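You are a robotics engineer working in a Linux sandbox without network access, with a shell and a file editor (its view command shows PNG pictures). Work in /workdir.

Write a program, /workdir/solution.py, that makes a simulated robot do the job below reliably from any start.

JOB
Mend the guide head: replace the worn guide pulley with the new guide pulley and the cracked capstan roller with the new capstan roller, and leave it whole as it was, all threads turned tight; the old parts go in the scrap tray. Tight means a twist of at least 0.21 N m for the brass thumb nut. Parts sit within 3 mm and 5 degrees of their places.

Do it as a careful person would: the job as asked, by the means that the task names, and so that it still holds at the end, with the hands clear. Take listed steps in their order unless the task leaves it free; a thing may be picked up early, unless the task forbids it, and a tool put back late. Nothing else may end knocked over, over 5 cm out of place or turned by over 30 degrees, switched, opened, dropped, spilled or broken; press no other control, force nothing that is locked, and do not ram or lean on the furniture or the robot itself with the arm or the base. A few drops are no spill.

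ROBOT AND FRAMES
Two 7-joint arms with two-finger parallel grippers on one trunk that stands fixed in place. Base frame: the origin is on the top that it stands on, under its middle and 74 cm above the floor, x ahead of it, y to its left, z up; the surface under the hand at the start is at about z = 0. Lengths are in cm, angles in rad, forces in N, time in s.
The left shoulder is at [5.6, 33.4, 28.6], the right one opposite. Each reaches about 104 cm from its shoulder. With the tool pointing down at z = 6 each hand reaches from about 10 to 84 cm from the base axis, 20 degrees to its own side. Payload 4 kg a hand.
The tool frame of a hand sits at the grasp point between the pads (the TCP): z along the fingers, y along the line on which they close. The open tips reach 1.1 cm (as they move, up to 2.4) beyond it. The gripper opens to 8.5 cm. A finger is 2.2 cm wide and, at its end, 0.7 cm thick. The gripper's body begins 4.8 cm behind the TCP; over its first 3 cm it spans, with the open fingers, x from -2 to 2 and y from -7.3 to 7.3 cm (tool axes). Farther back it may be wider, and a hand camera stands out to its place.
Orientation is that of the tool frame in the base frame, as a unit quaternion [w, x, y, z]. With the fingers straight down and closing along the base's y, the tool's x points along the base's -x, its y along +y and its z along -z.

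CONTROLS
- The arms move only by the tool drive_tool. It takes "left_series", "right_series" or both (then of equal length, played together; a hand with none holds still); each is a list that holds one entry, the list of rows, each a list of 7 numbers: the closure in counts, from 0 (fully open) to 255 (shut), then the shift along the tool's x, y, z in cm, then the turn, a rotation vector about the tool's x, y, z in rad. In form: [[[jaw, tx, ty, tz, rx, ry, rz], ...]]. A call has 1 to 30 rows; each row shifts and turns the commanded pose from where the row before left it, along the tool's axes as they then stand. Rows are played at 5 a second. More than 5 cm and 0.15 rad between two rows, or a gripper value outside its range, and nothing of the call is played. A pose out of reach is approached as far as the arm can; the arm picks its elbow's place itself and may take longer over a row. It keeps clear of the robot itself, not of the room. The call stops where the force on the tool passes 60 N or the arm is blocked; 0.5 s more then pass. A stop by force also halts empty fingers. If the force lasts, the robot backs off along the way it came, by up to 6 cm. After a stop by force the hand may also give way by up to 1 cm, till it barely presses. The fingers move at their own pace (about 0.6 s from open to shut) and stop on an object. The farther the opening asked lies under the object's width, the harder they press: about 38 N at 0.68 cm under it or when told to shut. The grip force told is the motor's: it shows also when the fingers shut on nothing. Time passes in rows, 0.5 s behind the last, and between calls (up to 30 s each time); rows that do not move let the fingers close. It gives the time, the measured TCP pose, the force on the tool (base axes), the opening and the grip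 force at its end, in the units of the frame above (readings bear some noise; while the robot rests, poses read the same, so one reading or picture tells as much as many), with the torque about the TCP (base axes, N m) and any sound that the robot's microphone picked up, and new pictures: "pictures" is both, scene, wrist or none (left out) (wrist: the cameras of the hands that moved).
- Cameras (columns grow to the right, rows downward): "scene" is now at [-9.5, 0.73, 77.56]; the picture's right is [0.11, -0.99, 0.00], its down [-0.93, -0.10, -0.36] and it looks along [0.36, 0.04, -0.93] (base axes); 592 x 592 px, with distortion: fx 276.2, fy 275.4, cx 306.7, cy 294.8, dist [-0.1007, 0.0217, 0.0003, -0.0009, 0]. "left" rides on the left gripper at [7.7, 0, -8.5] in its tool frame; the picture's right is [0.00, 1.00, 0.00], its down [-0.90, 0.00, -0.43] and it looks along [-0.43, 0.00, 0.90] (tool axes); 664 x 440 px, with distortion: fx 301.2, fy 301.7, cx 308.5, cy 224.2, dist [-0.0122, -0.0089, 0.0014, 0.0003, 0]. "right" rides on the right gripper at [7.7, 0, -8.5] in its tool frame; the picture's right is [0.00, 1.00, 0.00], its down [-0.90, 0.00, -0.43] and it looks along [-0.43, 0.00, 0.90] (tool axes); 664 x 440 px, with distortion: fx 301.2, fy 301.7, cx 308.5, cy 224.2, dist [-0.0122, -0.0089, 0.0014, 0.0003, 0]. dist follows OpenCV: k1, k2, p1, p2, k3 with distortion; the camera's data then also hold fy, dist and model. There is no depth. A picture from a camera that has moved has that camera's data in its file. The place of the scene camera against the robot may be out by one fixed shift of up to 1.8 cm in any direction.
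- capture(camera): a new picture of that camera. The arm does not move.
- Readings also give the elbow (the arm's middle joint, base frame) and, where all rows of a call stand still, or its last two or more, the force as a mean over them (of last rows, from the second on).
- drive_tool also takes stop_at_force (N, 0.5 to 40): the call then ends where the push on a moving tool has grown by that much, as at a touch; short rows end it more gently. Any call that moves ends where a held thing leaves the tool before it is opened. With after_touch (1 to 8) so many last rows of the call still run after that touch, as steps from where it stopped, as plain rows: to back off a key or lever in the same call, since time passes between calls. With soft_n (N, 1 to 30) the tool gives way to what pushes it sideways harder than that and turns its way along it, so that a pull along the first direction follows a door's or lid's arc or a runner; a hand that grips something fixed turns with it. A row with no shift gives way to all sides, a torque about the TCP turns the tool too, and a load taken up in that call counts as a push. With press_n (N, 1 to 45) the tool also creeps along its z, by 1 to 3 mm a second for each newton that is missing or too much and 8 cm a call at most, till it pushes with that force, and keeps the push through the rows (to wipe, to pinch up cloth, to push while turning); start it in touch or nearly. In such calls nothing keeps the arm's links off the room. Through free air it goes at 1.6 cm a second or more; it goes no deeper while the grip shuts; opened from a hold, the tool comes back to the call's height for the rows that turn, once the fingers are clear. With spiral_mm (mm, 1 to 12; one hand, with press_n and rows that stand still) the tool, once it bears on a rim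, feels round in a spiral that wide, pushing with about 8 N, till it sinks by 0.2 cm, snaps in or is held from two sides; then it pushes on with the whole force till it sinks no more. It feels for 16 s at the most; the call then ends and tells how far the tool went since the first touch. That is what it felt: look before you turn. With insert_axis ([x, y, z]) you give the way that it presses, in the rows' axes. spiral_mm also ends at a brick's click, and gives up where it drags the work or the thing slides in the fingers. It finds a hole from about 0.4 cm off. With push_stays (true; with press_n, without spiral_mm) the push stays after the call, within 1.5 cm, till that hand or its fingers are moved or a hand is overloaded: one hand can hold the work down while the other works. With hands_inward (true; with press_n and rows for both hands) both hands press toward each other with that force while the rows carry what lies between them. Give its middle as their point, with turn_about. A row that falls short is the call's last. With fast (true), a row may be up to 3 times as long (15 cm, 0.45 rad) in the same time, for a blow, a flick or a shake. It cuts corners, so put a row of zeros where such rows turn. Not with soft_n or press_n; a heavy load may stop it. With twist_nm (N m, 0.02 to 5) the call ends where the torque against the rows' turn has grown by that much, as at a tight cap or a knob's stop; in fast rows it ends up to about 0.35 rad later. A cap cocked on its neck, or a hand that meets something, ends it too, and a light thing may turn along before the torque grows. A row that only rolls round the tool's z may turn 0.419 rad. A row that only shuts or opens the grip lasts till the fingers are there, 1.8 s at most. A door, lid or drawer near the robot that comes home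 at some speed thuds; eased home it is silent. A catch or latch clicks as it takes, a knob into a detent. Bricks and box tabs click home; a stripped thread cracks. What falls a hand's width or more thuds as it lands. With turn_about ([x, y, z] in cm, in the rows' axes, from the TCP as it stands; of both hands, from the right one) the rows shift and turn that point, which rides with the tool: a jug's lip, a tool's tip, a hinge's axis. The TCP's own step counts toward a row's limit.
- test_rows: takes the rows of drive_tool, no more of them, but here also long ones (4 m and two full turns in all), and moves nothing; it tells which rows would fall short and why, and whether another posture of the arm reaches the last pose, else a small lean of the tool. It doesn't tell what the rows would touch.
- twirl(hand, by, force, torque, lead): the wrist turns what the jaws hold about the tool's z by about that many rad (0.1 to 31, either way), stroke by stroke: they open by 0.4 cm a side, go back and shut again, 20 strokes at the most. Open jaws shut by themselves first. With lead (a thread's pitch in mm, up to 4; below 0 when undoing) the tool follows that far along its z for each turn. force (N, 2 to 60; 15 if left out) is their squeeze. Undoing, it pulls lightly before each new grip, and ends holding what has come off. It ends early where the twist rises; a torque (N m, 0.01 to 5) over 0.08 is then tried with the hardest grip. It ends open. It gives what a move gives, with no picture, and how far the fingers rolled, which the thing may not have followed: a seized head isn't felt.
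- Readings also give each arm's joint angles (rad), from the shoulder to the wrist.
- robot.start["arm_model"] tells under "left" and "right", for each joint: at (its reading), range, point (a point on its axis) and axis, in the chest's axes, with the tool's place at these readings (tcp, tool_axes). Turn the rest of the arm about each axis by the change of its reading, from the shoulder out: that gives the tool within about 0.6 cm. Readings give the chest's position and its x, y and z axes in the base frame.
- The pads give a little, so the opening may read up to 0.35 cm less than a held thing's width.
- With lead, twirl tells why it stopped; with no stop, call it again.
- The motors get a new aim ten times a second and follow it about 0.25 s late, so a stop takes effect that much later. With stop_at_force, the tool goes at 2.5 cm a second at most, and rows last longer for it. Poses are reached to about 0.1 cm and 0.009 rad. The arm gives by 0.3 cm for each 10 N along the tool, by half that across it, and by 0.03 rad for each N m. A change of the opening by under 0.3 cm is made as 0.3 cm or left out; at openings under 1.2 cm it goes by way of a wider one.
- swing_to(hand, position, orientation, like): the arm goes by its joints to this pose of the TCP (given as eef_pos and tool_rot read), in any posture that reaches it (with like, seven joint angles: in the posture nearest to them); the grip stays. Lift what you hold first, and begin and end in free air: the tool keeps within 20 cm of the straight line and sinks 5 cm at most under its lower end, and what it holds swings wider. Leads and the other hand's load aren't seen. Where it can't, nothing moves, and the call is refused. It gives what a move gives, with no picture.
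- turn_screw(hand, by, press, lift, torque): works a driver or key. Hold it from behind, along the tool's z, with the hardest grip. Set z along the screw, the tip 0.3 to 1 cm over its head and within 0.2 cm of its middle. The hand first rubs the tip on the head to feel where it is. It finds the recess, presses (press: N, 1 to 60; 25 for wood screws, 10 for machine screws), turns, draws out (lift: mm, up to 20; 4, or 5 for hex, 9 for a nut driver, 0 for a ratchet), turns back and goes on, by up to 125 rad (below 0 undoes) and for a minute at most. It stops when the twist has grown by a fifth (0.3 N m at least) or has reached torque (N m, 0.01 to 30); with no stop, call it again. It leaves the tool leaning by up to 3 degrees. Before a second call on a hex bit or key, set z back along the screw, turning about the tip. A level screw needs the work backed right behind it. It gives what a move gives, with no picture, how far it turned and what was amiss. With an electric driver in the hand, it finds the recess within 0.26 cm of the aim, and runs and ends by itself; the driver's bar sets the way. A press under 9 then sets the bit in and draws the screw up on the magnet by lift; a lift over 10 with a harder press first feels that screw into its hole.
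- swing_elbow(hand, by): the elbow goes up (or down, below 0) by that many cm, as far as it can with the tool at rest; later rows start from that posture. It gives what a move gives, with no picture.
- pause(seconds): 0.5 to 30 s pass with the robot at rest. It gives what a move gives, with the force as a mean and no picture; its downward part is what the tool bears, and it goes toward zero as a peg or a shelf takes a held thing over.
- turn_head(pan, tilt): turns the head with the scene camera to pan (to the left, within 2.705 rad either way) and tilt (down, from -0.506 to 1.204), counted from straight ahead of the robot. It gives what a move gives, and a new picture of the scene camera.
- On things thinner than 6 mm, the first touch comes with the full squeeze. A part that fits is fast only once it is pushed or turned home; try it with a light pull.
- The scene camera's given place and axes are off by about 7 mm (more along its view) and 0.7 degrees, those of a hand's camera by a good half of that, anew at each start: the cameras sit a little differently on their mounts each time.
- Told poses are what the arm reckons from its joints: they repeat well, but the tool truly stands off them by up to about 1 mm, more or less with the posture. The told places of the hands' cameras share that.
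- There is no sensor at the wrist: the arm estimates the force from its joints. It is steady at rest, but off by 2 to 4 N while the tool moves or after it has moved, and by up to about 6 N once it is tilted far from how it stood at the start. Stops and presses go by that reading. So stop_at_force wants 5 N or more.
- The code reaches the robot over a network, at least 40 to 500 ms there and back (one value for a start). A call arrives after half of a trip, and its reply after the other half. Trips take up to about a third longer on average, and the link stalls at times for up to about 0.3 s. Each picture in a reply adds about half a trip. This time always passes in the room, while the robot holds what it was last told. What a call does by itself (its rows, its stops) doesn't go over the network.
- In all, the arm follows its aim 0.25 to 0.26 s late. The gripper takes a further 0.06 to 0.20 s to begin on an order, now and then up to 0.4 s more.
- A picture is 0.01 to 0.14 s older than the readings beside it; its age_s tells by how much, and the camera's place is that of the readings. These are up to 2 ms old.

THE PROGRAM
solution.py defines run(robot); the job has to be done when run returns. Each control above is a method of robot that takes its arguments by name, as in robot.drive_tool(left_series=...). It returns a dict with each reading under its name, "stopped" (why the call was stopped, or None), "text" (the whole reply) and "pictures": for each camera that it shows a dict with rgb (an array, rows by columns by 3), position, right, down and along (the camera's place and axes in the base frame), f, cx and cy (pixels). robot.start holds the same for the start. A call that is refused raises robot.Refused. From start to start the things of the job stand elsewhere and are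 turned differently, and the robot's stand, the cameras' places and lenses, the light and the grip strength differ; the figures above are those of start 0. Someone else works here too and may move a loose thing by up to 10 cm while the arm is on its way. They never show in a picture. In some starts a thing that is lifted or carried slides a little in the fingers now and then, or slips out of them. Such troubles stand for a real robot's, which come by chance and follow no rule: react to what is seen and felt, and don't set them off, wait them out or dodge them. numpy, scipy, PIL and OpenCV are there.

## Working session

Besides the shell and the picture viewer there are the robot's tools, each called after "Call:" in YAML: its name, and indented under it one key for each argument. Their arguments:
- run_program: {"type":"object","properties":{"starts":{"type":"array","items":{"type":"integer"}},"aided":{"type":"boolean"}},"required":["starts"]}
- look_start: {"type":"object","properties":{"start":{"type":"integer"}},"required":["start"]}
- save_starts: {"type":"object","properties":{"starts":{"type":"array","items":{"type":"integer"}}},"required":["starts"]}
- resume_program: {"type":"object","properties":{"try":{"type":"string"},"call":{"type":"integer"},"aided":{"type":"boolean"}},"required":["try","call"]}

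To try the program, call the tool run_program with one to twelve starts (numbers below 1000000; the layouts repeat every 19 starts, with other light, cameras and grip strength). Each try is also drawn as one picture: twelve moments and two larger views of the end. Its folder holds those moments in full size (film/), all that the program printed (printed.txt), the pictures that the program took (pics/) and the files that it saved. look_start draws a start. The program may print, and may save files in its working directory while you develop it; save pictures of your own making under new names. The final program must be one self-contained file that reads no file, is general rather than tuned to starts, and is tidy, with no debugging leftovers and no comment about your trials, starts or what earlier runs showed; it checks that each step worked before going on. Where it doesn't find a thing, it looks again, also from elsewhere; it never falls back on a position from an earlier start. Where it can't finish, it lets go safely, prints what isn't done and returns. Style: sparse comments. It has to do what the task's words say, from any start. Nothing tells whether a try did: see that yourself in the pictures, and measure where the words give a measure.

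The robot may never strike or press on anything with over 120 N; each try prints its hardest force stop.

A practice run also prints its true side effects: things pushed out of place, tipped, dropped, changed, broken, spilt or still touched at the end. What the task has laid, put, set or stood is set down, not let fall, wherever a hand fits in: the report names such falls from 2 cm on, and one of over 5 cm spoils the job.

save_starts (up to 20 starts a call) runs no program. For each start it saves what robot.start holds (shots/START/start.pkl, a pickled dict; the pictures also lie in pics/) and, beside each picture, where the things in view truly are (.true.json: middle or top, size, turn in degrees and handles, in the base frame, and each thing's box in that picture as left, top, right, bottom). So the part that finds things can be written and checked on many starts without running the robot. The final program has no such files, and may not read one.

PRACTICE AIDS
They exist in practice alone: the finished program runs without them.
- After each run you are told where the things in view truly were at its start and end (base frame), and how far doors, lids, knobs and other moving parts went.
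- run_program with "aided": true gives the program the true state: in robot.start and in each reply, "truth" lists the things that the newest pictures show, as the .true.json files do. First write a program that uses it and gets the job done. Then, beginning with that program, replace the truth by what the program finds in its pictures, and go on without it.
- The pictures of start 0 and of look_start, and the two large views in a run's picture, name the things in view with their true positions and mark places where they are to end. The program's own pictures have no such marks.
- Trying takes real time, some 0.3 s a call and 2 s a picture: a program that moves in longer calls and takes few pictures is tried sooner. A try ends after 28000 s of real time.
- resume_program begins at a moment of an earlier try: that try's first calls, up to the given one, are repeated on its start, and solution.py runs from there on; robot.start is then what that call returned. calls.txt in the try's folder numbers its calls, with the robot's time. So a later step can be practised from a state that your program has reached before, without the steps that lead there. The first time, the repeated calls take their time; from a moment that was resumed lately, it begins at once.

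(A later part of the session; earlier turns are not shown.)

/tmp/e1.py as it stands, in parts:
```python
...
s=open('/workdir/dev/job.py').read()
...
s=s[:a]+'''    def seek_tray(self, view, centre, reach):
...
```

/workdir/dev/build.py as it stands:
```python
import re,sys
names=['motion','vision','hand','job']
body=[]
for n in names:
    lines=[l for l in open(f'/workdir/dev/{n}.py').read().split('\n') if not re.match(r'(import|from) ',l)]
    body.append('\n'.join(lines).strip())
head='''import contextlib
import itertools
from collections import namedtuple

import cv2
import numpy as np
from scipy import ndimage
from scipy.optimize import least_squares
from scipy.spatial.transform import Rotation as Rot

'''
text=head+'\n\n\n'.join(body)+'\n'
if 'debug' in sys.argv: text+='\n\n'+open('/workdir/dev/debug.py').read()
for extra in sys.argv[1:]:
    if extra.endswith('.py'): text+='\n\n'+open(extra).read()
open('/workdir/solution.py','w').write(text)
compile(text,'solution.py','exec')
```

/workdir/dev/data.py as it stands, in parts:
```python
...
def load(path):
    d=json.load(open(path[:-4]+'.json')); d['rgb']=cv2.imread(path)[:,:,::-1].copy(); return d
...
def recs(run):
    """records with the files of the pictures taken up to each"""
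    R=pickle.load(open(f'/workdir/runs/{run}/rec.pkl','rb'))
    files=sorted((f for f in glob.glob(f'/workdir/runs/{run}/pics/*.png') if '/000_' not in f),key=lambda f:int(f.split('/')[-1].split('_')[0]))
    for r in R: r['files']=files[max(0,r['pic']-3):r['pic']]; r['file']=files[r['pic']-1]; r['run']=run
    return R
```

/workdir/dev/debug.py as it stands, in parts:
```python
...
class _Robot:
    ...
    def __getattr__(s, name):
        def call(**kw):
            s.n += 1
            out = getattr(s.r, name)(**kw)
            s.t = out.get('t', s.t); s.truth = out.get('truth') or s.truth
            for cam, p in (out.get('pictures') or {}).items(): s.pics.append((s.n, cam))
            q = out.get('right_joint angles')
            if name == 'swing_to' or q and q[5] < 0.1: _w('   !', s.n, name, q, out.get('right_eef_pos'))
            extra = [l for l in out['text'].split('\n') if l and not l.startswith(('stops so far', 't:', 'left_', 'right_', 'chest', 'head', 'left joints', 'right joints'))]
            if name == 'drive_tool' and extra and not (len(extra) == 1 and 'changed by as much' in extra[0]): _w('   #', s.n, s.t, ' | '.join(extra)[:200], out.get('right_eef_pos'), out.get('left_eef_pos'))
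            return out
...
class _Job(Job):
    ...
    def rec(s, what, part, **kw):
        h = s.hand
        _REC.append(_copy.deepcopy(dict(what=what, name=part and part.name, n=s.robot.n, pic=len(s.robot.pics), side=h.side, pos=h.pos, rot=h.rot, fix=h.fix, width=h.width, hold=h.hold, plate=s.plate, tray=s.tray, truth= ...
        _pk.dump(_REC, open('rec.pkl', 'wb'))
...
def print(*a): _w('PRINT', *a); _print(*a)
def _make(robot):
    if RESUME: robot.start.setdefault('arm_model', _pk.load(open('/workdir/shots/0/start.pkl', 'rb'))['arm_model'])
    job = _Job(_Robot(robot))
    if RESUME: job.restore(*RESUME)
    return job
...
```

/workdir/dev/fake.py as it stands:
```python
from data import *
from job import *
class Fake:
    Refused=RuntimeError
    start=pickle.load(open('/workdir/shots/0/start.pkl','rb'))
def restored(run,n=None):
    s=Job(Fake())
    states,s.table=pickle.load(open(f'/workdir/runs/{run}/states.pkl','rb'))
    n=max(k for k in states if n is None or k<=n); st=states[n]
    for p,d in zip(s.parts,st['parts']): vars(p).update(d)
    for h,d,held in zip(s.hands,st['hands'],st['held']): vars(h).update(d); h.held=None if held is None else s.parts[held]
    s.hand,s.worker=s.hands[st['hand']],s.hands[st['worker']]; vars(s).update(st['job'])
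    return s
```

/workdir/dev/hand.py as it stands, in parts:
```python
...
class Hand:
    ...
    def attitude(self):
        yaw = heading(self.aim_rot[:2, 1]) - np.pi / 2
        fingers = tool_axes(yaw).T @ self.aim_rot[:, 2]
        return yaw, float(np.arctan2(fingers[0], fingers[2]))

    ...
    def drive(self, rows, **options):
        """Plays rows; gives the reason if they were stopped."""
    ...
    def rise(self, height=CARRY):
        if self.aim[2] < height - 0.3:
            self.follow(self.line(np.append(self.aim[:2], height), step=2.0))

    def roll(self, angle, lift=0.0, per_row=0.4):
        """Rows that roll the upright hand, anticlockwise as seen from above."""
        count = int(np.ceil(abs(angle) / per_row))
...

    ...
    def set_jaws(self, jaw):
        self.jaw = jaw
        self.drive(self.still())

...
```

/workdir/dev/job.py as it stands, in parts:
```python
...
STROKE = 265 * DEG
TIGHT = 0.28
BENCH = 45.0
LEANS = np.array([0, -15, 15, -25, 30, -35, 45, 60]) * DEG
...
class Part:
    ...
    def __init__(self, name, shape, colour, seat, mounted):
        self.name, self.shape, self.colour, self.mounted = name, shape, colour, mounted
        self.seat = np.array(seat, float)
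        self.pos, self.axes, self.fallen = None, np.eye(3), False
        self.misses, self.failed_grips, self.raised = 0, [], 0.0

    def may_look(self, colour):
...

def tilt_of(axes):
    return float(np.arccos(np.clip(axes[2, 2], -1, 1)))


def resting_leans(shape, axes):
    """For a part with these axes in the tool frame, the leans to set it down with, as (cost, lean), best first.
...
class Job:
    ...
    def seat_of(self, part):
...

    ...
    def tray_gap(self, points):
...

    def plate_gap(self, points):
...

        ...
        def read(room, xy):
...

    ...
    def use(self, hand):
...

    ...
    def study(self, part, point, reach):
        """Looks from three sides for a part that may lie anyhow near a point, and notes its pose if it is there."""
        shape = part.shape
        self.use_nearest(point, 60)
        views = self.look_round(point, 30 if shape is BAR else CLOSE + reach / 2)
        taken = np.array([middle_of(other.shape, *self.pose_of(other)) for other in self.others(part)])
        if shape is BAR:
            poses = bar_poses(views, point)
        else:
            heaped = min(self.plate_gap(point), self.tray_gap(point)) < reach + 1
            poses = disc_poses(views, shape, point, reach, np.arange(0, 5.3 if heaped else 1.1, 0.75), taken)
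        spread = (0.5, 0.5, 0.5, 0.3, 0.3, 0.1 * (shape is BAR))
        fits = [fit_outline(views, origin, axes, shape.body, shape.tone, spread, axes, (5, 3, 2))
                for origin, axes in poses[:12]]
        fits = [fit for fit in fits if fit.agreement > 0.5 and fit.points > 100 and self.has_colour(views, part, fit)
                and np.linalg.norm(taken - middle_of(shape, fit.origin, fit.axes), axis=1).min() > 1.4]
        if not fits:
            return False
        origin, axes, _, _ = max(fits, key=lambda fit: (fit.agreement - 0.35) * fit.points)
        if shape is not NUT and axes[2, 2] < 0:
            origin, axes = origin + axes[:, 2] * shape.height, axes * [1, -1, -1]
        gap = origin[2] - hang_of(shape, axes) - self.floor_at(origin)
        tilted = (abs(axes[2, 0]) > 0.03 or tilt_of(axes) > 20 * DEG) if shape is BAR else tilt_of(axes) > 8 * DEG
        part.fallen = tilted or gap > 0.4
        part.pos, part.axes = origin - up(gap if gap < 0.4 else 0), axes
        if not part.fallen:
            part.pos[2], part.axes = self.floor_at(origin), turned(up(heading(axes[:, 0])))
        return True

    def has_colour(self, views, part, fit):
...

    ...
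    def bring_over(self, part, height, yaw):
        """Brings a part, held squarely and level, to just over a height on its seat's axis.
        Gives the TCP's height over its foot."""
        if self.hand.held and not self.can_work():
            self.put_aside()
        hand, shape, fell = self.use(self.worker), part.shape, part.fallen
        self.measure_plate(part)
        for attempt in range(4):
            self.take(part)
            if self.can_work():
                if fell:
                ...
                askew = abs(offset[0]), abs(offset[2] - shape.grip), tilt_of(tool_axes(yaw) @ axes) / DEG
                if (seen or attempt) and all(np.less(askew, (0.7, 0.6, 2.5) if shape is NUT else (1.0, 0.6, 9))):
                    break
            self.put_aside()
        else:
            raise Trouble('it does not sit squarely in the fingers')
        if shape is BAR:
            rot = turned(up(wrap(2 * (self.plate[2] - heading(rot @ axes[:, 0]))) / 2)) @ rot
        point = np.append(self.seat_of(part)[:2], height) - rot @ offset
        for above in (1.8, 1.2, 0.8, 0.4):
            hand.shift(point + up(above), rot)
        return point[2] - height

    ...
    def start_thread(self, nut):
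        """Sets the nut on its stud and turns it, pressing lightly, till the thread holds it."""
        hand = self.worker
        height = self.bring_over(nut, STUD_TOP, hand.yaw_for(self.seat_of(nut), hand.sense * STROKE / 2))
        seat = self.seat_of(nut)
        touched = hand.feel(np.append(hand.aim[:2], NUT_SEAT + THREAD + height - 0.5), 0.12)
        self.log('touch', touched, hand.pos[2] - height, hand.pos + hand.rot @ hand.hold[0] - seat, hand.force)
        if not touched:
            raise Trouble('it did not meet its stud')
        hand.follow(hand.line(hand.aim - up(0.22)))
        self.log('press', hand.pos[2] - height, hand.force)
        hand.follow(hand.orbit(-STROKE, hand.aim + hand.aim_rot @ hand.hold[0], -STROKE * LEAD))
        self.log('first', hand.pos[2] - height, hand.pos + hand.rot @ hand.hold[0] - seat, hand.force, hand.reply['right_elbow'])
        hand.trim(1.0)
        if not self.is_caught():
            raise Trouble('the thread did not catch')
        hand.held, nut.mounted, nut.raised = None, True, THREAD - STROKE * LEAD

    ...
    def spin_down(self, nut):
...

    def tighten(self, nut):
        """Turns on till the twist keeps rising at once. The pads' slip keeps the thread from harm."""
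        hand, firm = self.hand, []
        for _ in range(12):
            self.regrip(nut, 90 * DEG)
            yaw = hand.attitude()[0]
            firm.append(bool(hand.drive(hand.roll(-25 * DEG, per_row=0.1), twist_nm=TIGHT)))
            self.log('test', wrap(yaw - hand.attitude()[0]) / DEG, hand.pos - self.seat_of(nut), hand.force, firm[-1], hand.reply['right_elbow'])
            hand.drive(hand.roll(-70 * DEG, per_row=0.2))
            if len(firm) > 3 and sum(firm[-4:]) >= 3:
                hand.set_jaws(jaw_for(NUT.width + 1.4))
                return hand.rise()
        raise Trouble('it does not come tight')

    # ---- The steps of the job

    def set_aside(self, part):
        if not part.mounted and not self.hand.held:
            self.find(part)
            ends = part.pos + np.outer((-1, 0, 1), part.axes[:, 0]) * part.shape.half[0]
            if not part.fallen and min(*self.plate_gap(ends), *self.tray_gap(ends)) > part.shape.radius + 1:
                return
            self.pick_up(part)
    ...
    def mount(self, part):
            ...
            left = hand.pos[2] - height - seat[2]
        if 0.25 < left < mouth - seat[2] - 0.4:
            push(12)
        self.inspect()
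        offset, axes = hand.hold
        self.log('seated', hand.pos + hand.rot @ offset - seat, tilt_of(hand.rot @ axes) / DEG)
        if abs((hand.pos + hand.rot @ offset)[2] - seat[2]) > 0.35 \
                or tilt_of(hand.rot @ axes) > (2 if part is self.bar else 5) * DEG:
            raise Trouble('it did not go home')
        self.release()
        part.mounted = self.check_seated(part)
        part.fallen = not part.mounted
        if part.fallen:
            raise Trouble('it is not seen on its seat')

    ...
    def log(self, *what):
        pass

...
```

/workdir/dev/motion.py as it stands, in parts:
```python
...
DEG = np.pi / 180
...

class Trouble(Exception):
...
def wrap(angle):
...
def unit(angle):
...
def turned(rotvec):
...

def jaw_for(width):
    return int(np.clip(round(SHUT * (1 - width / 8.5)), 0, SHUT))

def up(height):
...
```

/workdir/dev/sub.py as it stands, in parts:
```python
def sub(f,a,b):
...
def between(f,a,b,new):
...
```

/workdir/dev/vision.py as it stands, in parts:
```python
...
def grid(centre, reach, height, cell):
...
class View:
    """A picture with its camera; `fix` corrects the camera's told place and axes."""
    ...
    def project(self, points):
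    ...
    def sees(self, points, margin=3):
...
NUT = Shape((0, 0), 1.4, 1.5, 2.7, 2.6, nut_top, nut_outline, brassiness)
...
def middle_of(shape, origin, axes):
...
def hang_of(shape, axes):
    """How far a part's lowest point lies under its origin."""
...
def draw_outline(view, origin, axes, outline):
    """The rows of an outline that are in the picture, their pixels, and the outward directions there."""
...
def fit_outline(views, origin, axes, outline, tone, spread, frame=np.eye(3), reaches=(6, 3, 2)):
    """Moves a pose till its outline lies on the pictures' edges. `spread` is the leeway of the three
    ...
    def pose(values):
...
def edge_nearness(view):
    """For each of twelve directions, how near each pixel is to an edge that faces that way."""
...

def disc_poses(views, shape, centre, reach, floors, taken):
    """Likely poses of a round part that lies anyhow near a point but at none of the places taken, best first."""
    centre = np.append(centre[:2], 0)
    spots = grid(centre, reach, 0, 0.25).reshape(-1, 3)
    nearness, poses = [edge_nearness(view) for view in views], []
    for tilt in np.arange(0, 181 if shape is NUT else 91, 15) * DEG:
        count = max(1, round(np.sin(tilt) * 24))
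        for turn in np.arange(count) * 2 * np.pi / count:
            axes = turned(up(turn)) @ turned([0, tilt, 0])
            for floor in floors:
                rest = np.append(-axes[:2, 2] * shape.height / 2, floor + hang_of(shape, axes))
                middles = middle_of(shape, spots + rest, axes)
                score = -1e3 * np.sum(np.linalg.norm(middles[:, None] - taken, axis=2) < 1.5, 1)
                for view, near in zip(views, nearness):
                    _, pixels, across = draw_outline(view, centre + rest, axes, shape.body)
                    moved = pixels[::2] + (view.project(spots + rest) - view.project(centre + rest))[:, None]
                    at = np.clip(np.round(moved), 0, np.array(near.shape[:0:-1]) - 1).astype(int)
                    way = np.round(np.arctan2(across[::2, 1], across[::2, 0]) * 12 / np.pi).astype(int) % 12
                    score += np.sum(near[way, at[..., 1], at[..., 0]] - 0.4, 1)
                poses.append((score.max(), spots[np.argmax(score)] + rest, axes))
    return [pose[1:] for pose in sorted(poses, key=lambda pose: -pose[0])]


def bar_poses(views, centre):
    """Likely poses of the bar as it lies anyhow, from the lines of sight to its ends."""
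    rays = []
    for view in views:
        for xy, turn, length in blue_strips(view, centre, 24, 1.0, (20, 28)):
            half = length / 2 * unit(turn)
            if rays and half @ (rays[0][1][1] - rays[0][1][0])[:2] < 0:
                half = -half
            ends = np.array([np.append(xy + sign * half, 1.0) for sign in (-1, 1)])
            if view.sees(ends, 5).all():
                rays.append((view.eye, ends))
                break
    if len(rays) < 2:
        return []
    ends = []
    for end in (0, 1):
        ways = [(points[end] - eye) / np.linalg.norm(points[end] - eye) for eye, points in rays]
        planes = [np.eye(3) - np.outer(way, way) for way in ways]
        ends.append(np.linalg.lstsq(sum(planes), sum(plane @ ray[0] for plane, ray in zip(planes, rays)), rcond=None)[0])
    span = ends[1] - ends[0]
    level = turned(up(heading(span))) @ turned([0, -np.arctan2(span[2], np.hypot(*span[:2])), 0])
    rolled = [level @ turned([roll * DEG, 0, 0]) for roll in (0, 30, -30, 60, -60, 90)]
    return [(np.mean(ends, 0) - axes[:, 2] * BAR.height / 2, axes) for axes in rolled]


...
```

View /tmp/m.png

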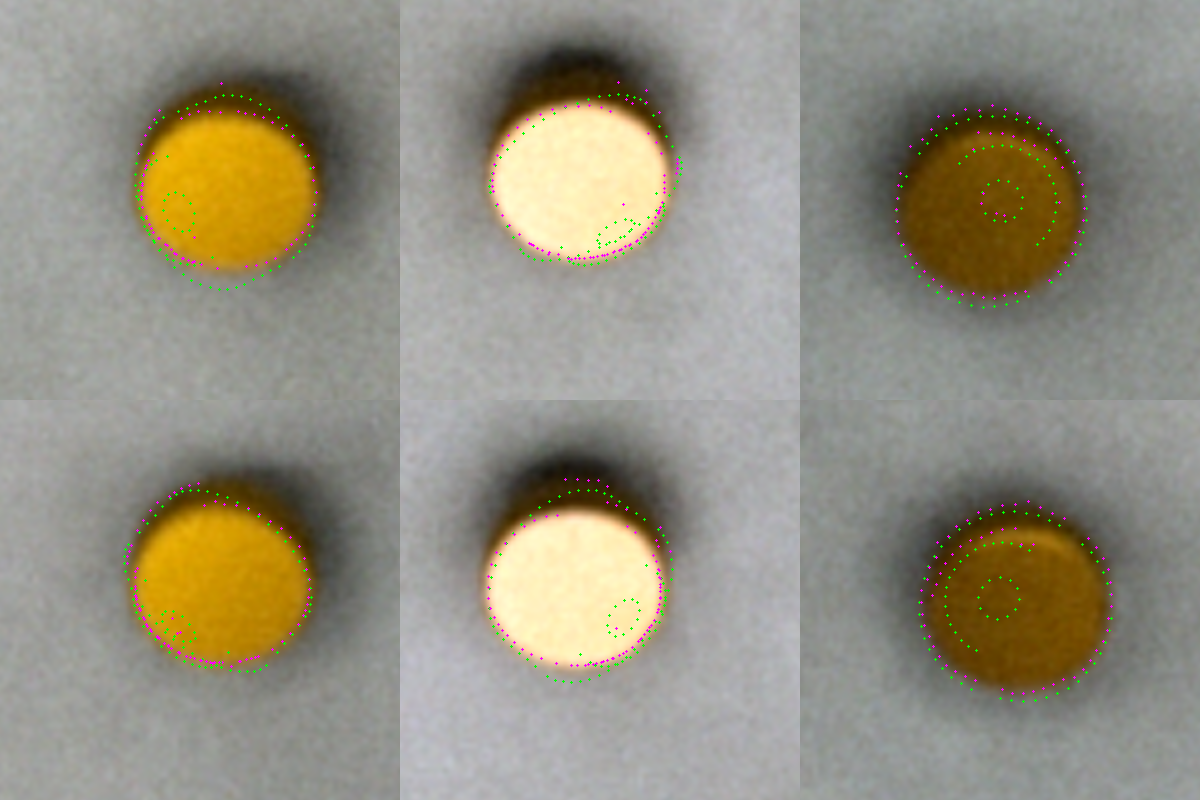

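```bash
cd /workdir && sed -n '326,386p' runs/039_start96/calls.txt | tr '\n' ';' | sed 's/drive_tool//g'; echo; grep -A6 -m1 "\] first" runs/039_start96/log.txt | cut -c1-120; cat > solution.py <<'E'
def run(robot):
    r = robot.capture(camera='right')
    print([(t['name'], t['centre'], t['yaw']) for t in r['truth'] if t['name'] in ('bridge bar', 'brass thumb nut') and 'centre' in t])
E
cat > /tmp/a.py <<'E'
from fake import *
R=[r for r in recs('039_start95') if r['what']=='study' and r['ok'] and r['name'].startswith('brass')]
for r in R[2:5]:
    views=[View(load(f),r['fix']) for f in r['files']]
    poses=disc_poses(views,NUT,r['centre'],r['reach'],np.arange(0,1.1,0.75),np.array(r['taken']))
    print([round(tilt_of(a)/DEG) for o,a in poses[:14]], 'flat rank',[k for k,(o,a) in enumerate(poses) if a[2,2]>0.999][:2])
    spread=(0.5,0.5,0.5,0.3,0.3,0)
    for k,(o,a) in enumerate(poses):
        if k<12 or a[2,2]>0.999:
            f=fit_outline(views,o,a,NUT.body,NUT.tone,spread,a,(5,3,2))
            print('  ',k,round(tilt_of(f.axes)/DEG),round(f.agreement,2),f.points,round((f.agreement-0.35)*f.points),'gap',round(f.origin[2]-hang_of(NUT,f.axes),2))
E
dev/py /tmp/a.py
```

```text
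326 620.6 s ;327 622.3 s ;328 623.2 s ;329 630.1 s ;330 631.7 s ;331 633.4 s ;332 635.1 s ;333 636.5 s ;334 640.7 s ;335 641.6 s ;336 642.7 s ;337 646.9 s ;338 652.0 s ;339 652.9 s ;340 654.0 s ;341 658.0 s ;342 663.0 s ;343 663.9 s ;344 665.0 s ;345 669.1 s ;346 674.0 s ;347 675.0 s ;348 676.1 s ;349 680.2 s ;350 684.7 s ;351 685.6 s ;352 687.0 s ;353 691.0 s ;354 696.4 s ;355 697.3 s ;356 698.4 s ;357 702.5 s ;358 707.5 s ;359 708.4 s ;360 709.7 s ;361 713.9 s ;362 717.7 s ;363 718.7 s ;364 719.9 s ;365 721.6 s ;366 723.7 s ;367 726.8 s ;368 727.7 s ;369 729.0 s ;370 730.1 s ;371 732.2 s ;372 735.5 s ;373 736.4 s ;374 737.7 s ;375 738.7 s ;376 740.8 s ;377 743.6 s ;378 744.5 s ;379 746.2 s ;380 748.1 s ;381 750.2 s ;382 751.5 s ;383 752.6 s ;384 754.2 s ;385 754.4 s capture;386 755.9 s ;
[330 632s] first 5.18 [ 0.05 -0.03  0.58] [ 1.7  0.1 -0.3] [12.51, -10.29, 63.42]
[331 633s] pull 0.20 -2.10 0.00
[332 635s] pull 0.40 -9.50 -0.01
[337 647s] spin [-0.09  0.14  2.73] [-3.8  0.9  3.3] [5.91, -3.61, 58.69] 41.30
[341 658s] spin [-0.03  0.17  2.74] [-3.3  1.6  3.4] [2.8, -0.09, 54.68] 41.00
[345 669s] spin [-0.07  0.1   2.79] [-1.1  1.   5. ] [3.3, -0.81, 55.6] 40.30
[349 680s] spin [-0.1   0.13  2.71] [-1.2  3.2  5.1] [3.82, -1.31, 56.21] 40.80
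[150, 150, 150, 150, 165, 150, 150, 150, 165, 150, 150, 165, 150, 150] flat rank [21, 102]
   0 140 0.63 255 71 gap -0.29
   1 149 0.58 254 59 gap -0.15
   2 144 0.55 255 52 gap -0.18
   3 141 0.57 242 52 gap -0.17
   4 176 0.55 234 47 gap 0.25
   5 143 0.54 256 47 gap -0.18
   6 152 0.53 244 45 gap -0.15
   7 140 0.64 254 73 gap -0.27
   8 151 0.6 255 64 gap -0.11
   9 142 0.54 254 48 gap -0.23
   10 147 0.53 257 47 gap -0.13
   11 141 0.56 243 50 gap -0.18
   21 2 0.9 170 94 gap -0.2
   102 5 0.46 170 20 gap 0.25
[150, 150, 150, 150, 150, 165, 150, 150, 150, 165, 150, 165, 150, 150] flat rank [14, 93]
   0 142 0.59 255 61 gap -0.21
   1 151 0.52 253 42 gap -0.12
   2 149 0.58 243 55 gap -0.19
   3 151 0.53 255 47 gap -0.09
   4 143 0.49 242 33 gap -0.16
   5 173 0.51 233 36 gap 0.22
   6 143 0.54 243 46 gap -0.14
   7 141 0.63 255 72 gap -0.23
   8 144 0.55 243 49 gap -0.17
   9 171 0.5 234 34 gap 0.18
   10 143 0.59 244 60 gap -0.19
   11 153 0.52 243 41 gap -0.06
   14 3 0.82 167 79 gap -0.18
   93 6 0.42 171 12 gap 0.24
[150, 150, 150, 165, 150, 150, 150, 165, 150, 150, 165, 150, 165, 165] flat rank [17, 116]
   0 141 0.61 252 65 gap -0.23
   1 150 0.57 256 56 gap -0.16
   2 141 0.6 253 63 gap -0.26
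   3 169 0.52 234 39 gap 0.11
   4 142 0.57 242 53 gap -0.21
   5 156 0.51 243 40 gap -0.09
   6 143 0.53 243 43 gap -0.14
   7 142 0.55 243 49 gap -0.17
   8 143 0.43 244 20 gap -0.2
   9 145 0.56 254 52 gap -0.17
   10 151 0.51 270 45 gap -0.11
   11 140 0.59 244 60 gap -0.31
   17 2 0.87 170 88 gap -0.19
   116 32 0.45 182 17 gap -0.27
```

Call:
resume_program:
  try: "039_start96"
  call: 365
  aided: true

```text
start 96: the program ran to its end; ended at 722 s after 1 calls; force stops 0; side effects: gh nut is still touched; picture: runs/041_start96/film.png
truly, at the start (base frame, cm): guide pulley middle [30.5, 15.8, 2.3], turned -90.0 degrees; capstan roller middle [28.2, -24.4, 1.1], turned -176.0 degrees; guide pulley middle [16.7, -15.9, 1.1], turned 55.0 degrees; bridge bar middle [30.5, 10.0, 4.1], turned -90.0 degrees; brass thumb nut middle [30.5, 20.0, 5.3], turned -90.0 degrees; brass thumb nut middle [30.5, 0.0, 5.3], turned -90.0 degrees; worn guide pulley middle [30.5, 4.2, 2.3], turned -90.0 degrees; cracked capstan roller middle [30.5, 10.0, 2.3], turned -90.0 degrees; scrap tray top [31.0, 34.0, 0.4], turned -90.0 degrees; guide head plate middle [30.5, 10.0, 2.7], turned -90.0 degrees; leaflet middle [60.5, 2.3, 13.3], turned -78.0 degrees; scrap tray middle [31.0, 34.0, 1.8], turned -90.0 degrees; clamp knob middle [34.0, 56.5, 1.0], turned 0.0 degrees; brass collar middle [34.0, 65.5, 0.6], turned 0.0 degrees; leaflet middle [56.9, 80.0, 13.3], turned -90.0 degrees
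truly, at the end (base frame, cm): guide pulley middle [30.0, 15.7, 2.3], turned -91.0 degrees; capstan roller middle [29.9, 9.9, 2.3], turned -177.0 degrees; guide pulley middle [29.8, 4.1, 2.3], turned 25.0 degrees; bridge bar middle [29.9, 9.9, 4.1], turned -91.0 degrees; brass thumb nut middle [16.8, 14.8, 0.8], turned -16.0 degrees; brass thumb nut middle [29.7, -0.1, 5.4], turned 100.0 degrees; worn guide pulley middle [28.4, 31.7, 1.5], turned -90.0 degrees; cracked capstan roller middle [33.9, 36.1, 1.5], turned -90.0 degrees; scrap tray top [31.0, 34.0, 0.4], turned -90.0 degrees; guide head plate middle [29.9, 9.9, 2.7], turned -91.0 degrees; leaflet middle [60.5, 2.3, 13.3], turned -78.0 degrees; scrap tray middle [31.0, 34.0, 1.8], turned -90.0 degrees; unpolished connector middle [24.0, 64.9, 3.6], turned -90.0 degrees; unpolished connector middle [24.0, 61.7, 3.6], turned -90.0 degrees; unpolished connector middle [24.0, 58.5, 3.6], turned -90.0 degrees; brass collar middle [34.0, 65.5, 0.6], turned 0.0 degrees
[('bridge bar', [29.9, 9.9, 4.1], -91.0), ('brass thumb nut', [16.8, 14.8, 0.8], -16.0), ('brass thumb nut', [29.7, -0.1, 5.4], 100.0)]
```

```bash
cd /workdir && cat > /tmp/e.py <<'E'
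from sub import *
between('vision.py','def disc_poses','def bar_poses','''def disc_poses(views, shape, centre, reach, floors, taken):
    """Likely poses of a round part that lies anyhow near a point, but at none of the places taken.
    They are the best few for each tilt, the flat ones first."""
    centre = np.append(centre[:2], 0)
    spots = grid(centre, reach, 0, 0.25).reshape(-1, 3)
    nearness = [edge_nearness(view) for view in views]

    def best_place(axes, floor):
        rest = np.append(-axes[:2, 2] * shape.height / 2, floor + hang_of(shape, axes))
        middles = middle_of(shape, spots + rest, axes)
        score = -1e3 * np.sum(np.linalg.norm(middles[:, None] - taken, axis=2) < 1.5, 1)
        for view, near in zip(views, nearness):
            _, pixels, across = draw_outline(view, centre + rest, axes, shape.body)
            moved = pixels[::2] + (view.project(spots + rest) - view.project(centre + rest))[:, None]
            at = np.clip(np.round(moved), 0, np.array(near.shape[:0:-1]) - 1).astype(int)
            way = np.round(np.arctan2(across[::2, 1], across[::2, 0]) * 12 / np.pi).astype(int) % 12
            score += np.sum(near[way, at[..., 1], at[..., 0]] - 0.4, 1)
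        return score.max(), spots[np.argmax(score)] + rest, axes

    poses = []
    for tilt in np.arange(0, 181 if shape is NUT else 91, 15) * DEG:
        turns = np.linspace(0, 2 * np.pi, max(1, round(np.sin(tilt) * 24)), endpoint=False)
        places = [best_place(turned(up(turn)) @ turned([0, tilt, 0]), floor) for turn in turns for floor in floors]
        poses += sorted(places, key=lambda pose: -pose[0])[:3]
    return [pose[1:] for pose in sorted(poses, key=lambda pose: (tilt_of(pose[2]) > 0, -pose[0]))[:15]]


''')
sub('job.py','''def tilt_of(axes):
    return float(np.arccos(np.clip(axes[2, 2], -1, 1)))


''','')
sub('motion.py','''def jaw_for''','''def tilt_of(axes):
    return float(np.arccos(np.clip(axes[2, 2], -1, 1)))

def jaw_for''')
sub('job.py','for origin, axes in poses[:12]]','for origin, axes in poses]')
E
cat dev/sub.py; dev/py /tmp/e.py; grep -n "^def bar_poses" dev/vision.py
cat > /tmp/a.py <<'E'
from fake import *
import os
from multiprocessing import Pool
TRUE = {'new guide pulley': 'guide pulley', 'sound guide pulley': 'guide pulley', 'new capstan roller': 'capstan roller'}
def one(run):
    name=os.path.basename(run); out=[]
    if 'RESUME=(' in open(run+'/solution.py').read():
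        resumed=True
    try: R=recs(name)
    except Exception: return out
    for r in R:
        if r['what']!='study' or r['name']=='bridge bar' or 'taken' not in r or len(r['files'])<3: continue
        try: s=restored(name,r['n'])
        except Exception: continue
        part=next(p for p in s.parts if p.name==r['name']); shape=part.shape
        views=[View(load(f),r['fix']) for f in r['files']]
        if not all(v.sees(r['centre']) for v in views) or r['side'] not in r['file']: continue
        s.plate,s.tray=r['plate'],r['tray']
        taken=np.array(r['taken']); point,reach=r['centre'],r['reach']
        heaped=min(s.plate_gap(point),s.tray_gap(point))<reach+1
        poses=disc_poses(views,shape,point,reach,np.arange(0,5.3 if heaped else 1.1,0.75),taken)
        fits=[fit_outline(views,o,a,shape.body,shape.tone,(0.5,0.5,0.5,0.3,0.3,0),a,(5,3,2)) for o,a in poses]
        c=[t for t in r['truth'] if t['name']==TRUE.get(part.name,part.name) and 'centre' in t]
        if not c: continue
        t=min(c,key=lambda t:np.linalg.norm(np.array(t['centre'])[:2]-point[:2]))
        F=[]
        for f in fits:
            mid=middle_of(shape,f.origin,f.axes); tilt=tilt_of(f.axes)/DEG; tt=t['tilt']
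            if shape is not NUT: tilt,tt=min(tilt,180-tilt),min(tt,180-tt)
            ok=f.points>100 and s.has_colour(views,part,f) and np.linalg.norm(taken-mid,axis=1).min()>1.4
            F.append((f.agreement,f.points,ok,np.linalg.norm(mid-t['centre'])<0.45 and abs(tilt-tt)<15,round(tilt)))
        out.append((name,r['n'],part.name,t['tilt'],float(np.abs(np.array(t['centre'])[:2]-point[:2]).max()-reach),r['ok'],F))
    return out
runs=[r for r in sorted(glob.glob('/workdir/runs/0[23]*_start*')) if os.path.exists(r+'/rec.pkl')]
with Pool(2) as p: O=sum(p.map(one,runs,1),[])
pickle.dump(O,open('/tmp/stud.pkl','wb')); print(len(O))
E
time dev/py /tmp/a.py
```

```text
def sub(f,a,b):
    f='/workdir/dev/'+f
    s=open(f).read(); assert s.count(a)==1,(f,a,s.count(a)); open(f,'w').write(s.replace(a,b))
def between(f,a,b,new):
    f='/workdir/dev/'+f; s=open(f).read(); i=s.index(a); j=s.index(b,i); open(f,'w').write(s[:i]+new+s[j:])
359:def bar_poses(views, centre):
Still running in the background as job /tmp/bash_jobs.1000/eae0e40f822a (pid 8520).
```

Call:
resume_program:
  try: "039_start96"
  call: 371
  aided: true

```text
start 96: the program ran to its end; ended at 733 s after 1 calls; force stops 0; side effects: gh nut is still touched; picture: runs/042_start96/film.png
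truly, at the start (base frame, cm): guide pulley middle [30.5, 15.8, 2.3], turned -90.0 degrees; capstan roller middle [28.2, -24.4, 1.1], turned -176.0 degrees; guide pulley middle [16.7, -15.9, 1.1], turned 55.0 degrees; bridge bar middle [30.5, 10.0, 4.1], turned -90.0 degrees; brass thumb nut middle [30.5, 20.0, 5.3], turned -90.0 degrees; brass thumb nut middle [30.5, 0.0, 5.3], turned -90.0 degrees; worn guide pulley middle [30.5, 4.2, 2.3], turned -90.0 degrees; cracked capstan roller middle [30.5, 10.0, 2.3], turned -90.0 degrees; scrap tray top [31.0, 34.0, 0.4], turned -90.0 degrees; guide head plate middle [30.5, 10.0, 2.7], turned -90.0 degrees; leaflet middle [60.5, 2.3, 13.3], turned -78.0 degrees; scrap tray middle [31.0, 34.0, 1.8], turned -90.0 degrees; clamp knob middle [34.0, 56.5, 1.0], turned 0.0 degrees; brass collar middle [34.0, 65.5, 0.6], turned 0.0 degrees; leaflet middle [56.9, 80.0, 13.3], turned -90.0 degrees
truly, at the end (base frame, cm): guide pulley middle [33.9, 15.6, 2.3], turned -105.0 degrees; capstan roller middle [32.3, 9.9, 2.3], turned 169.0 degrees; guide pulley middle [30.8, 4.4, 2.3], turned 10.0 degrees; bridge bar middle [32.4, 9.9, 4.1], turned -106.0 degrees; brass thumb nut middle [16.8, 14.8, 0.8], turned -16.0 degrees; brass thumb nut middle [29.6, 0.3, 5.3], turned 38.0 degrees; worn guide pulley middle [28.4, 31.7, 1.5], turned -90.0 degrees; cracked capstan roller middle [33.9, 36.1, 1.5], turned -90.0 degrees; scrap tray top [31.0, 34.0, 0.4], turned -90.0 degrees; guide head plate middle [32.3, 10.0, 2.7], turned -106.0 degrees; leaflet middle [60.5, 2.3, 13.3], turned -78.0 degrees; scrap tray middle [31.0, 34.0, 1.8], turned -90.0 degrees; unpolished connector middle [24.0, 64.9, 3.6], turned -90.0 degrees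; unpolished connector middle [24.0, 61.7, 3.6], turned -90.0 degrees; unpolished connector middle [24.0, 58.5, 3.6], turned -90.0 degrees; brass collar middle [34.0, 65.5, 0.6], turned 0.0 degrees
[('bridge bar', [32.4, 9.9, 4.1], -106.0), ('brass thumb nut', [16.8, 14.8, 0.8], -16.0), ('brass thumb nut', [29.6, 0.3, 5.3], 38.0)]
```

```bash
cd /workdir && cat > /tmp/e.py <<'E'
from sub import *
between('job.py','    def tighten(self, nut):','    # ---- The steps of the job','''    def tighten(self, nut):
        """Turns on till stroke after stroke is stopped by the twist. Each follows through only a little:
        the pads slip before the thread comes to harm, but a long roll could drag the guide head round."""
        hand, firm = self.hand, []
        for _ in range(12):
            self.regrip(nut, 100 * DEG)
            yaw = hand.attitude()[0]
            firm.append(bool(hand.drive(hand.roll(-80 * DEG, per_row=0.1), twist_nm=TIGHT)))
            self.log('test', wrap(yaw - hand.attitude()[0]) / DEG, hand.pos - self.seat_of(nut), hand.moment[2], firm[-1])
            if firm[-1]:
                hand.drive(hand.roll(-25 * DEG, per_row=0.1), twist_nm=TIGHT)
                self.log('  on to', wrap(yaw - hand.attitude()[0]) / DEG, hand.moment[2])
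            if sum(firm[-5:]) >= 4:
                hand.set_jaws(jaw_for(NUT.width + 1.4))
                return hand.rise()
        raise Trouble('it does not come tight')

''')
sub('job.py','''        self.misses, self.failed_grips, self.raised = 0, [], 0.0
''','''        self.misses, self.jams, self.failed_grips, self.raised = 0, 0, [], 0.0
''')
sub('job.py','''        point = np.append(self.seat_of(part)[:2], height) - rot @ offset
''','''        aside = 0.12 * unit(part.jams * 100 * DEG) * (part.jams > 1)
        point = np.append(self.seat_of(part)[:2] + aside, height) - rot @ offset
''')
sub('job.py','''        Gives the TCP's height over its foot."""''','''        After it has jammed twice, it is aimed a little to each side in turn. Gives the TCP's height over its foot."""''')
sub('job.py','''            raise Trouble('the thread did not catch')''','''            nut.jams += 1
            raise Trouble('the thread did not catch')''')
sub('job.py','''            raise Trouble('it did not go home')''','''            part.jams += 1
            raise Trouble('it did not go home')''')
E
dev/py /tmp/e.py
cat > /tmp/ex_t.py <<'E'
RESUME=('035_start85', 429)
def run(robot):
    s=_make(robot); h=s.use(s.worker); nut=next(n for n in s.nuts if not n.mounted)
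    def yaw():
        s.robot.capture(camera=h.side)
        g=lambda n: min([t for t in s.robot.truth if t['name']==n and 'centre' in t],key=lambda t: np.linalg.norm(np.array(t['centre'])-s.seat_of(nut)))['yaw']
        return g(nut.name),g('bridge bar')
    s.start_thread(nut); s.spin_down(nut)
    regrip=s.regrip
    def rg(*a): regrip(*a); print('yaw',yaw())
    s.regrip=rg
    s.tighten(nut); print('after tighten',yaw())
    s.regrip=regrip
    for k in range(3):
        s.regrip(nut,90*DEG); h.drive(h.roll(-70*DEG,per_row=0.2)); print('slip',yaw())
    h.set_jaws(jaw_for(NUT.width+1.4)); h.rise()
E
python3 dev/build.py debug /tmp/ex_t.py; cat /tmp/bash_jobs.1000/eae0e40f822a/stdout | tail -3
```

```text
def between(f,a,b,new):
    f='/workdir/dev/'+f; s=open(f).read(); i=s.index(a); j=s.index(b,i); open(f,'w').write(s[:i]+new+s[j:])
359:def bar_poses(views, centre):
```

Call:
resume_program:
  try: "035_start85"
  call: 429
  aided: true

```text
start 85: the program ran to its end; ended at 994 s after 99 calls; force stops 0; side effects: none; picture: runs/043_start85/film.png
truly, at the start (base frame, cm): guide pulley middle [30.5, 15.8, 2.3], turned -90.0 degrees; capstan roller middle [7.8, 8.1, 1.1], turned -2.0 degrees; guide pulley middle [41.9, 1.5, 1.1], turned -180.0 degrees; bridge bar middle [30.5, 10.0, 4.1], turned -90.0 degrees; brass thumb nut middle [30.5, 20.0, 5.3], turned -90.0 degrees; brass thumb nut middle [30.5, 0.0, 5.3], turned -90.0 degrees; worn guide pulley middle [30.5, 4.2, 2.3], turned -90.0 degrees; cracked capstan roller middle [30.5, 10.0, 2.3], turned -90.0 degrees; scrap tray top [31.0, 34.0, 0.4], turned -90.0 degrees; leaflet middle [58.4, 10.3, 13.3], turned -86.0 degrees; guide head plate middle [30.5, 10.0,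 2.7], turned -90.0 degrees; clamp knob middle [34.0, 56.5, 1.0], turned 0.0 degrees; scrap tray middle [31.0, 34.0, 1.8], turned -90.0 degrees; unpolished connector middle [24.0, 52.1, 3.6], turned -90.0 degrees; brass collar middle [34.0, 65.5, 0.6], turned 0.0 degrees; leaflet middle [56.9, 80.0, 13.3], turned -90.0 degrees
truly, at the end (base frame, cm): guide pulley middle [30.8, 15.8, 2.3], turned -90.0 degrees; capstan roller middle [30.8, 10.1, 2.3], turned 28.0 degrees; guide pulley middle [30.8, 4.2, 2.3], turned -166.0 degrees; bridge bar middle [30.8, 10.1, 4.1], turned -90.0 degrees; brass thumb nut middle [30.8, 20.0, 5.3], turned 85.0 degrees; brass thumb nut middle [30.8, 0.0, 5.3], turned 53.0 degrees; worn guide pulley middle [28.3, 31.9, 1.5], turned -90.0 degrees; cracked capstan roller middle [33.6, 36.4, 1.5], turned -90.0 degrees; scrap tray top [31.0, 34.0, 0.4], turned -90.0 degrees; guide head plate middle [30.8, 10.0, 2.7], turned -90.0 degrees; scrap tray middle [31.0, 34.0, 1.8], turned -90.0 degrees; leaflet middle [58.4, 10.3, 13.3], turned -86.0 degrees; unpolished connector middle [24.0, 52.1, 3.6], turned -90.0 degrees; unpolished connector middle [24.0, 64.9, 3.6], turned -90.0 degrees; unpolished connector middle [24.0, 61.7, 3.6], turned -90.0 degrees; unpolished connector middle [24.0, 55.3, 3.6], turned -90.0 degrees
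yaw (143.0, -90.0)
yaw (97.0, -90.0)
yaw (95.0, -90.0)
yaw (89.0, -90.0)
after tighten (89.0, -90.0)
slip (86.0, -90.0)
slip (86.0, -90.0)
slip (85.0, -90.0)
```

```bash
cd /workdir && grep -E "test|on to|yaw \(" runs/043_start85/log.txt; tail -3 /tmp/bash_jobs.1000/eae0e40f822a/stdout
```

```text
PRINT yaw (143.0, -90.0)
[489 947s] test 53.27 [-0.08  0.06  2.69] -0.27 True
[490 948s]   on to 56.77 -0.27
PRINT yaw (97.0, -90.0)
[495 955s] test 2.27 [-0.04  0.01  2.73] -0.19 True
[496 956s]   on to 4.22 -0.19
PRINT yaw (95.0, -90.0)
[501 962s] test 17.24 [-0.02 -0.04  2.68] 0.07 True
[502 962s]   on to 18.58 -0.47
PRINT yaw (89.0, -90.0)
[507 968s] test 1.05 [-0.02  0.02  2.77] -0.29 True
[508 969s]   on to 2.11 -0.32
    f='/workdir/dev/'+f; s=open(f).read(); i=s.index(a); j=s.index(b,i); open(f,'w').write(s[:i]+new+s[j:])
359:def bar_poses(views, centre):
244
```

```bash
cd /workdir && cat > /tmp/e.py <<'E'
from sub import *
sub('job.py',"hand.drive(hand.roll(-25 * DEG, per_row=0.1), twist_nm=TIGHT)\n","hand.drive(hand.roll(-30 * DEG, per_row=0.1), twist_nm=MOST_TWIST)\n")
sub('job.py',"TIGHT = 0.28\n","TIGHT, MOST_TWIST = 0.28, 0.7\n")
sub('job.py',"self.regrip(nut, 100 * DEG)","self.regrip(nut, 110 * DEG)")
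E
dev/py /tmp/e.py; python3 dev/build.py debug /tmp/ex_t.py
cat > /tmp/b.py <<'E'
import pickle,numpy as np
O=pickle.load(open('/tmp/stud.pkl','rb'))
for base,least in [(0.35,0.5),(0.45,0.5),(0.5,0.5),(0.5,0.55),(0.5,0.6)]:
    good=bad=none=0; B=[]
    for name,n,part,tilt,out,ok,F in O:
        C=[f for f in F if f[2] and f[0]>least]
        if not C:
            if out<0: none+=1; B.append(('none',name,n,part[:9],tilt,round(max([f[0] for f in F if f[3]] or [0]),2)))
            continue
        b=max(C,key=lambda f:(f[0]-base)*f[1])
        if b[3]: good+=1
        else: bad+=1; B.append(('bad',name,n,part[:9],tilt,round(out,1),b[4],round(b[0],2),b[1],[(round(f[0],2),f[1]) for f in F if f[3]][:1]))
    print(base,least,good,bad,none)
    if base==0.45:
        for b in B: print('   ',b)
E
python3 /tmp/b.py
```

```text
0.35 0.5 79 14 14
0.45 0.5 79 14 14
    ('none', '021_start21', 449, 'brass thu', 0, 0.77)
    ('none', '021_start21', 468, 'brass thu', 0, 0)
    ('none', '021_start21', 487, 'brass thu', 0, 0)
    ('none', '021_start21', 506, 'brass thu', 0, 0)
    ('none', '021_start21', 525, 'brass thu', 0, 0)
    ('none', '021_start21', 542, 'brass thu', 0, 0)
    ('bad', '022_start22', 199, 'brass thu', 90, -2.7, 132, 0.66, 262, [(0.58, 262)])
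    ('bad', '022_start22', 214, 'brass thu', 0, 8.4, 126, 0.59, 225, [])
    ('bad', '022_start22', 241, 'brass thu', 90, -2.8, 126, 0.8, 262, [(0.84, 191)])
    ('bad', '022_start22', 378, 'brass thu', 90, -2.0, 100, 0.57, 261, [])
    ('bad', '022_start22', 393, 'brass thu', 90, -2.7, 133, 0.8, 261, [(0.86, 201)])
    ('bad', '022_start22', 408, 'brass thu', 90, -2.8, 150, 0.81, 251, [])
    ('bad', '022_start22', 423, 'brass thu', 90, -2.7, 158, 0.8, 252, [(0.84, 184)])
    ('bad', '022_start22', 438, 'brass thu', 90, -2.7, 153, 0.76, 254, [(0.69, 241)])
    ('bad', '022_start22', 463, 'brass thu', 90, -2.8, 168, 0.83, 157, [])
    ('none', '022_start22', 478, 'brass thu', 90, 0)
    ('bad', '022_start22', 484, 'brass thu', 90, 9.3, 76, 0.53, 224, [])
    ('none', '027_start49', 474, 'brass thu', 0, 0)
    ('bad', '028_start46', 222, 'new guide', 0, -1.6, 2, 0.84, 321, [])
    ('none', '028_start46', 433, 'new capst', 13, 0.38)
    ('none', '028_start46', 479, 'new capst', 13, 0.49)
    ('none', '028_start46', 511, 'new capst', 13, 0.44)
    ('none', '028_start46', 544, 'new capst', 13, 0.47)
    ('none', '028_start46', 577, 'new capst', 13, 0.49)
    ('none', '028_start46', 609, 'new guide', 14, 0.67)
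    ('bad', '030_start48', 1067, 'new guide', 180, 19.3, 76, 0.5, 261, [])
    ('bad', '030_start48', 1228, 'new guide', 180, 22.8, 68, 0.5, 291, [])
    ('bad', '030_start48', 1537, 'new capst', 165, -2.8, 0, 0.98, 333, [])
0.5 0.5 79 14 14
0.5 0.55 79 11 14
0.5 0.6 79 9 15
```

Call:
resume_program:
  try: "035_start85"
  call: 429
  aided: true

```text
start 85: the program ran to its end; ended at 1010 s after 104 calls; force stops 0; side effects: none; picture: runs/044_start85/film.png
truly, at the start (base frame, cm): guide pulley middle [30.5, 15.8, 2.3], turned -90.0 degrees; capstan roller middle [7.8, 8.1, 1.1], turned -2.0 degrees; guide pulley middle [41.9, 1.5, 1.1], turned -180.0 degrees; bridge bar middle [30.5, 10.0, 4.1], turned -90.0 degrees; brass thumb nut middle [30.5, 20.0, 5.3], turned -90.0 degrees; brass thumb nut middle [30.5, 0.0, 5.3], turned -90.0 degrees; worn guide pulley middle [30.5, 4.2, 2.3], turned -90.0 degrees; cracked capstan roller middle [30.5, 10.0, 2.3], turned -90.0 degrees; scrap tray top [31.0, 34.0, 0.4], turned -90.0 degrees; leaflet middle [58.4, 10.3, 13.3], turned -86.0 degrees; guide head plate middle [30.5, 10.0, 2.7], turned -90.0 degrees; clamp knob middle [34.0, 56.5, 1.0], turned 0.0 degrees; scrap tray middle [31.0, 34.0, 1.8], turned -90.0 degrees; unpolished connector middle [24.0, 52.1, 3.6], turned -90.0 degrees; brass collar middle [34.0, 65.5, 0.6], turned 0.0 degrees; leaflet middle [56.9, 80.0, 13.3], turned -90.0 degrees
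truly, at the end (base frame, cm): guide pulley middle [30.8, 15.8, 2.3], turned -90.0 degrees; capstan roller middle [30.8, 10.0, 2.3], turned 28.0 degrees; guide pulley middle [30.8, 4.2, 2.3], turned -166.0 degrees; bridge bar middle [30.8, 10.1, 4.1], turned -90.0 degrees; brass thumb nut middle [30.8, 20.0, 5.3], turned 83.0 degrees; brass thumb nut middle [30.8, 0.0, 5.3], turned 53.0 degrees; worn guide pulley middle [28.3, 31.9, 1.5], turned -90.0 degrees; cracked capstan roller middle [33.6, 36.4, 1.5], turned -90.0 degrees; scrap tray top [31.0, 34.0, 0.4], turned -90.0 degrees; guide head plate middle [30.8, 10.0, 2.7], turned -90.0 degrees; scrap tray middle [31.0, 34.0, 1.8], turned -90.0 degrees; leaflet middle [58.4, 10.3, 13.3], turned -86.0 degrees; unpolished connector middle [24.0, 52.1, 3.6], turned -90.0 degrees; unpolished connector middle [24.0, 64.9, 3.6], turned -90.0 degrees; unpolished connector middle [24.0, 61.7, 3.6], turned -90.0 degrees; unpolished connector middle [24.0, 55.3, 3.6], turned -90.0 degrees
yaw (143.0, -90.0)
yaw (87.0, -90.0)
yaw (86.0, -90.0)
yaw (85.0, -90.0)
yaw (85.0, -90.0)
after tighten (84.0, -90.0)
slip (84.0, -90.0)
slip (83.0, -90.0)
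slip (83.0, -90.0)
```

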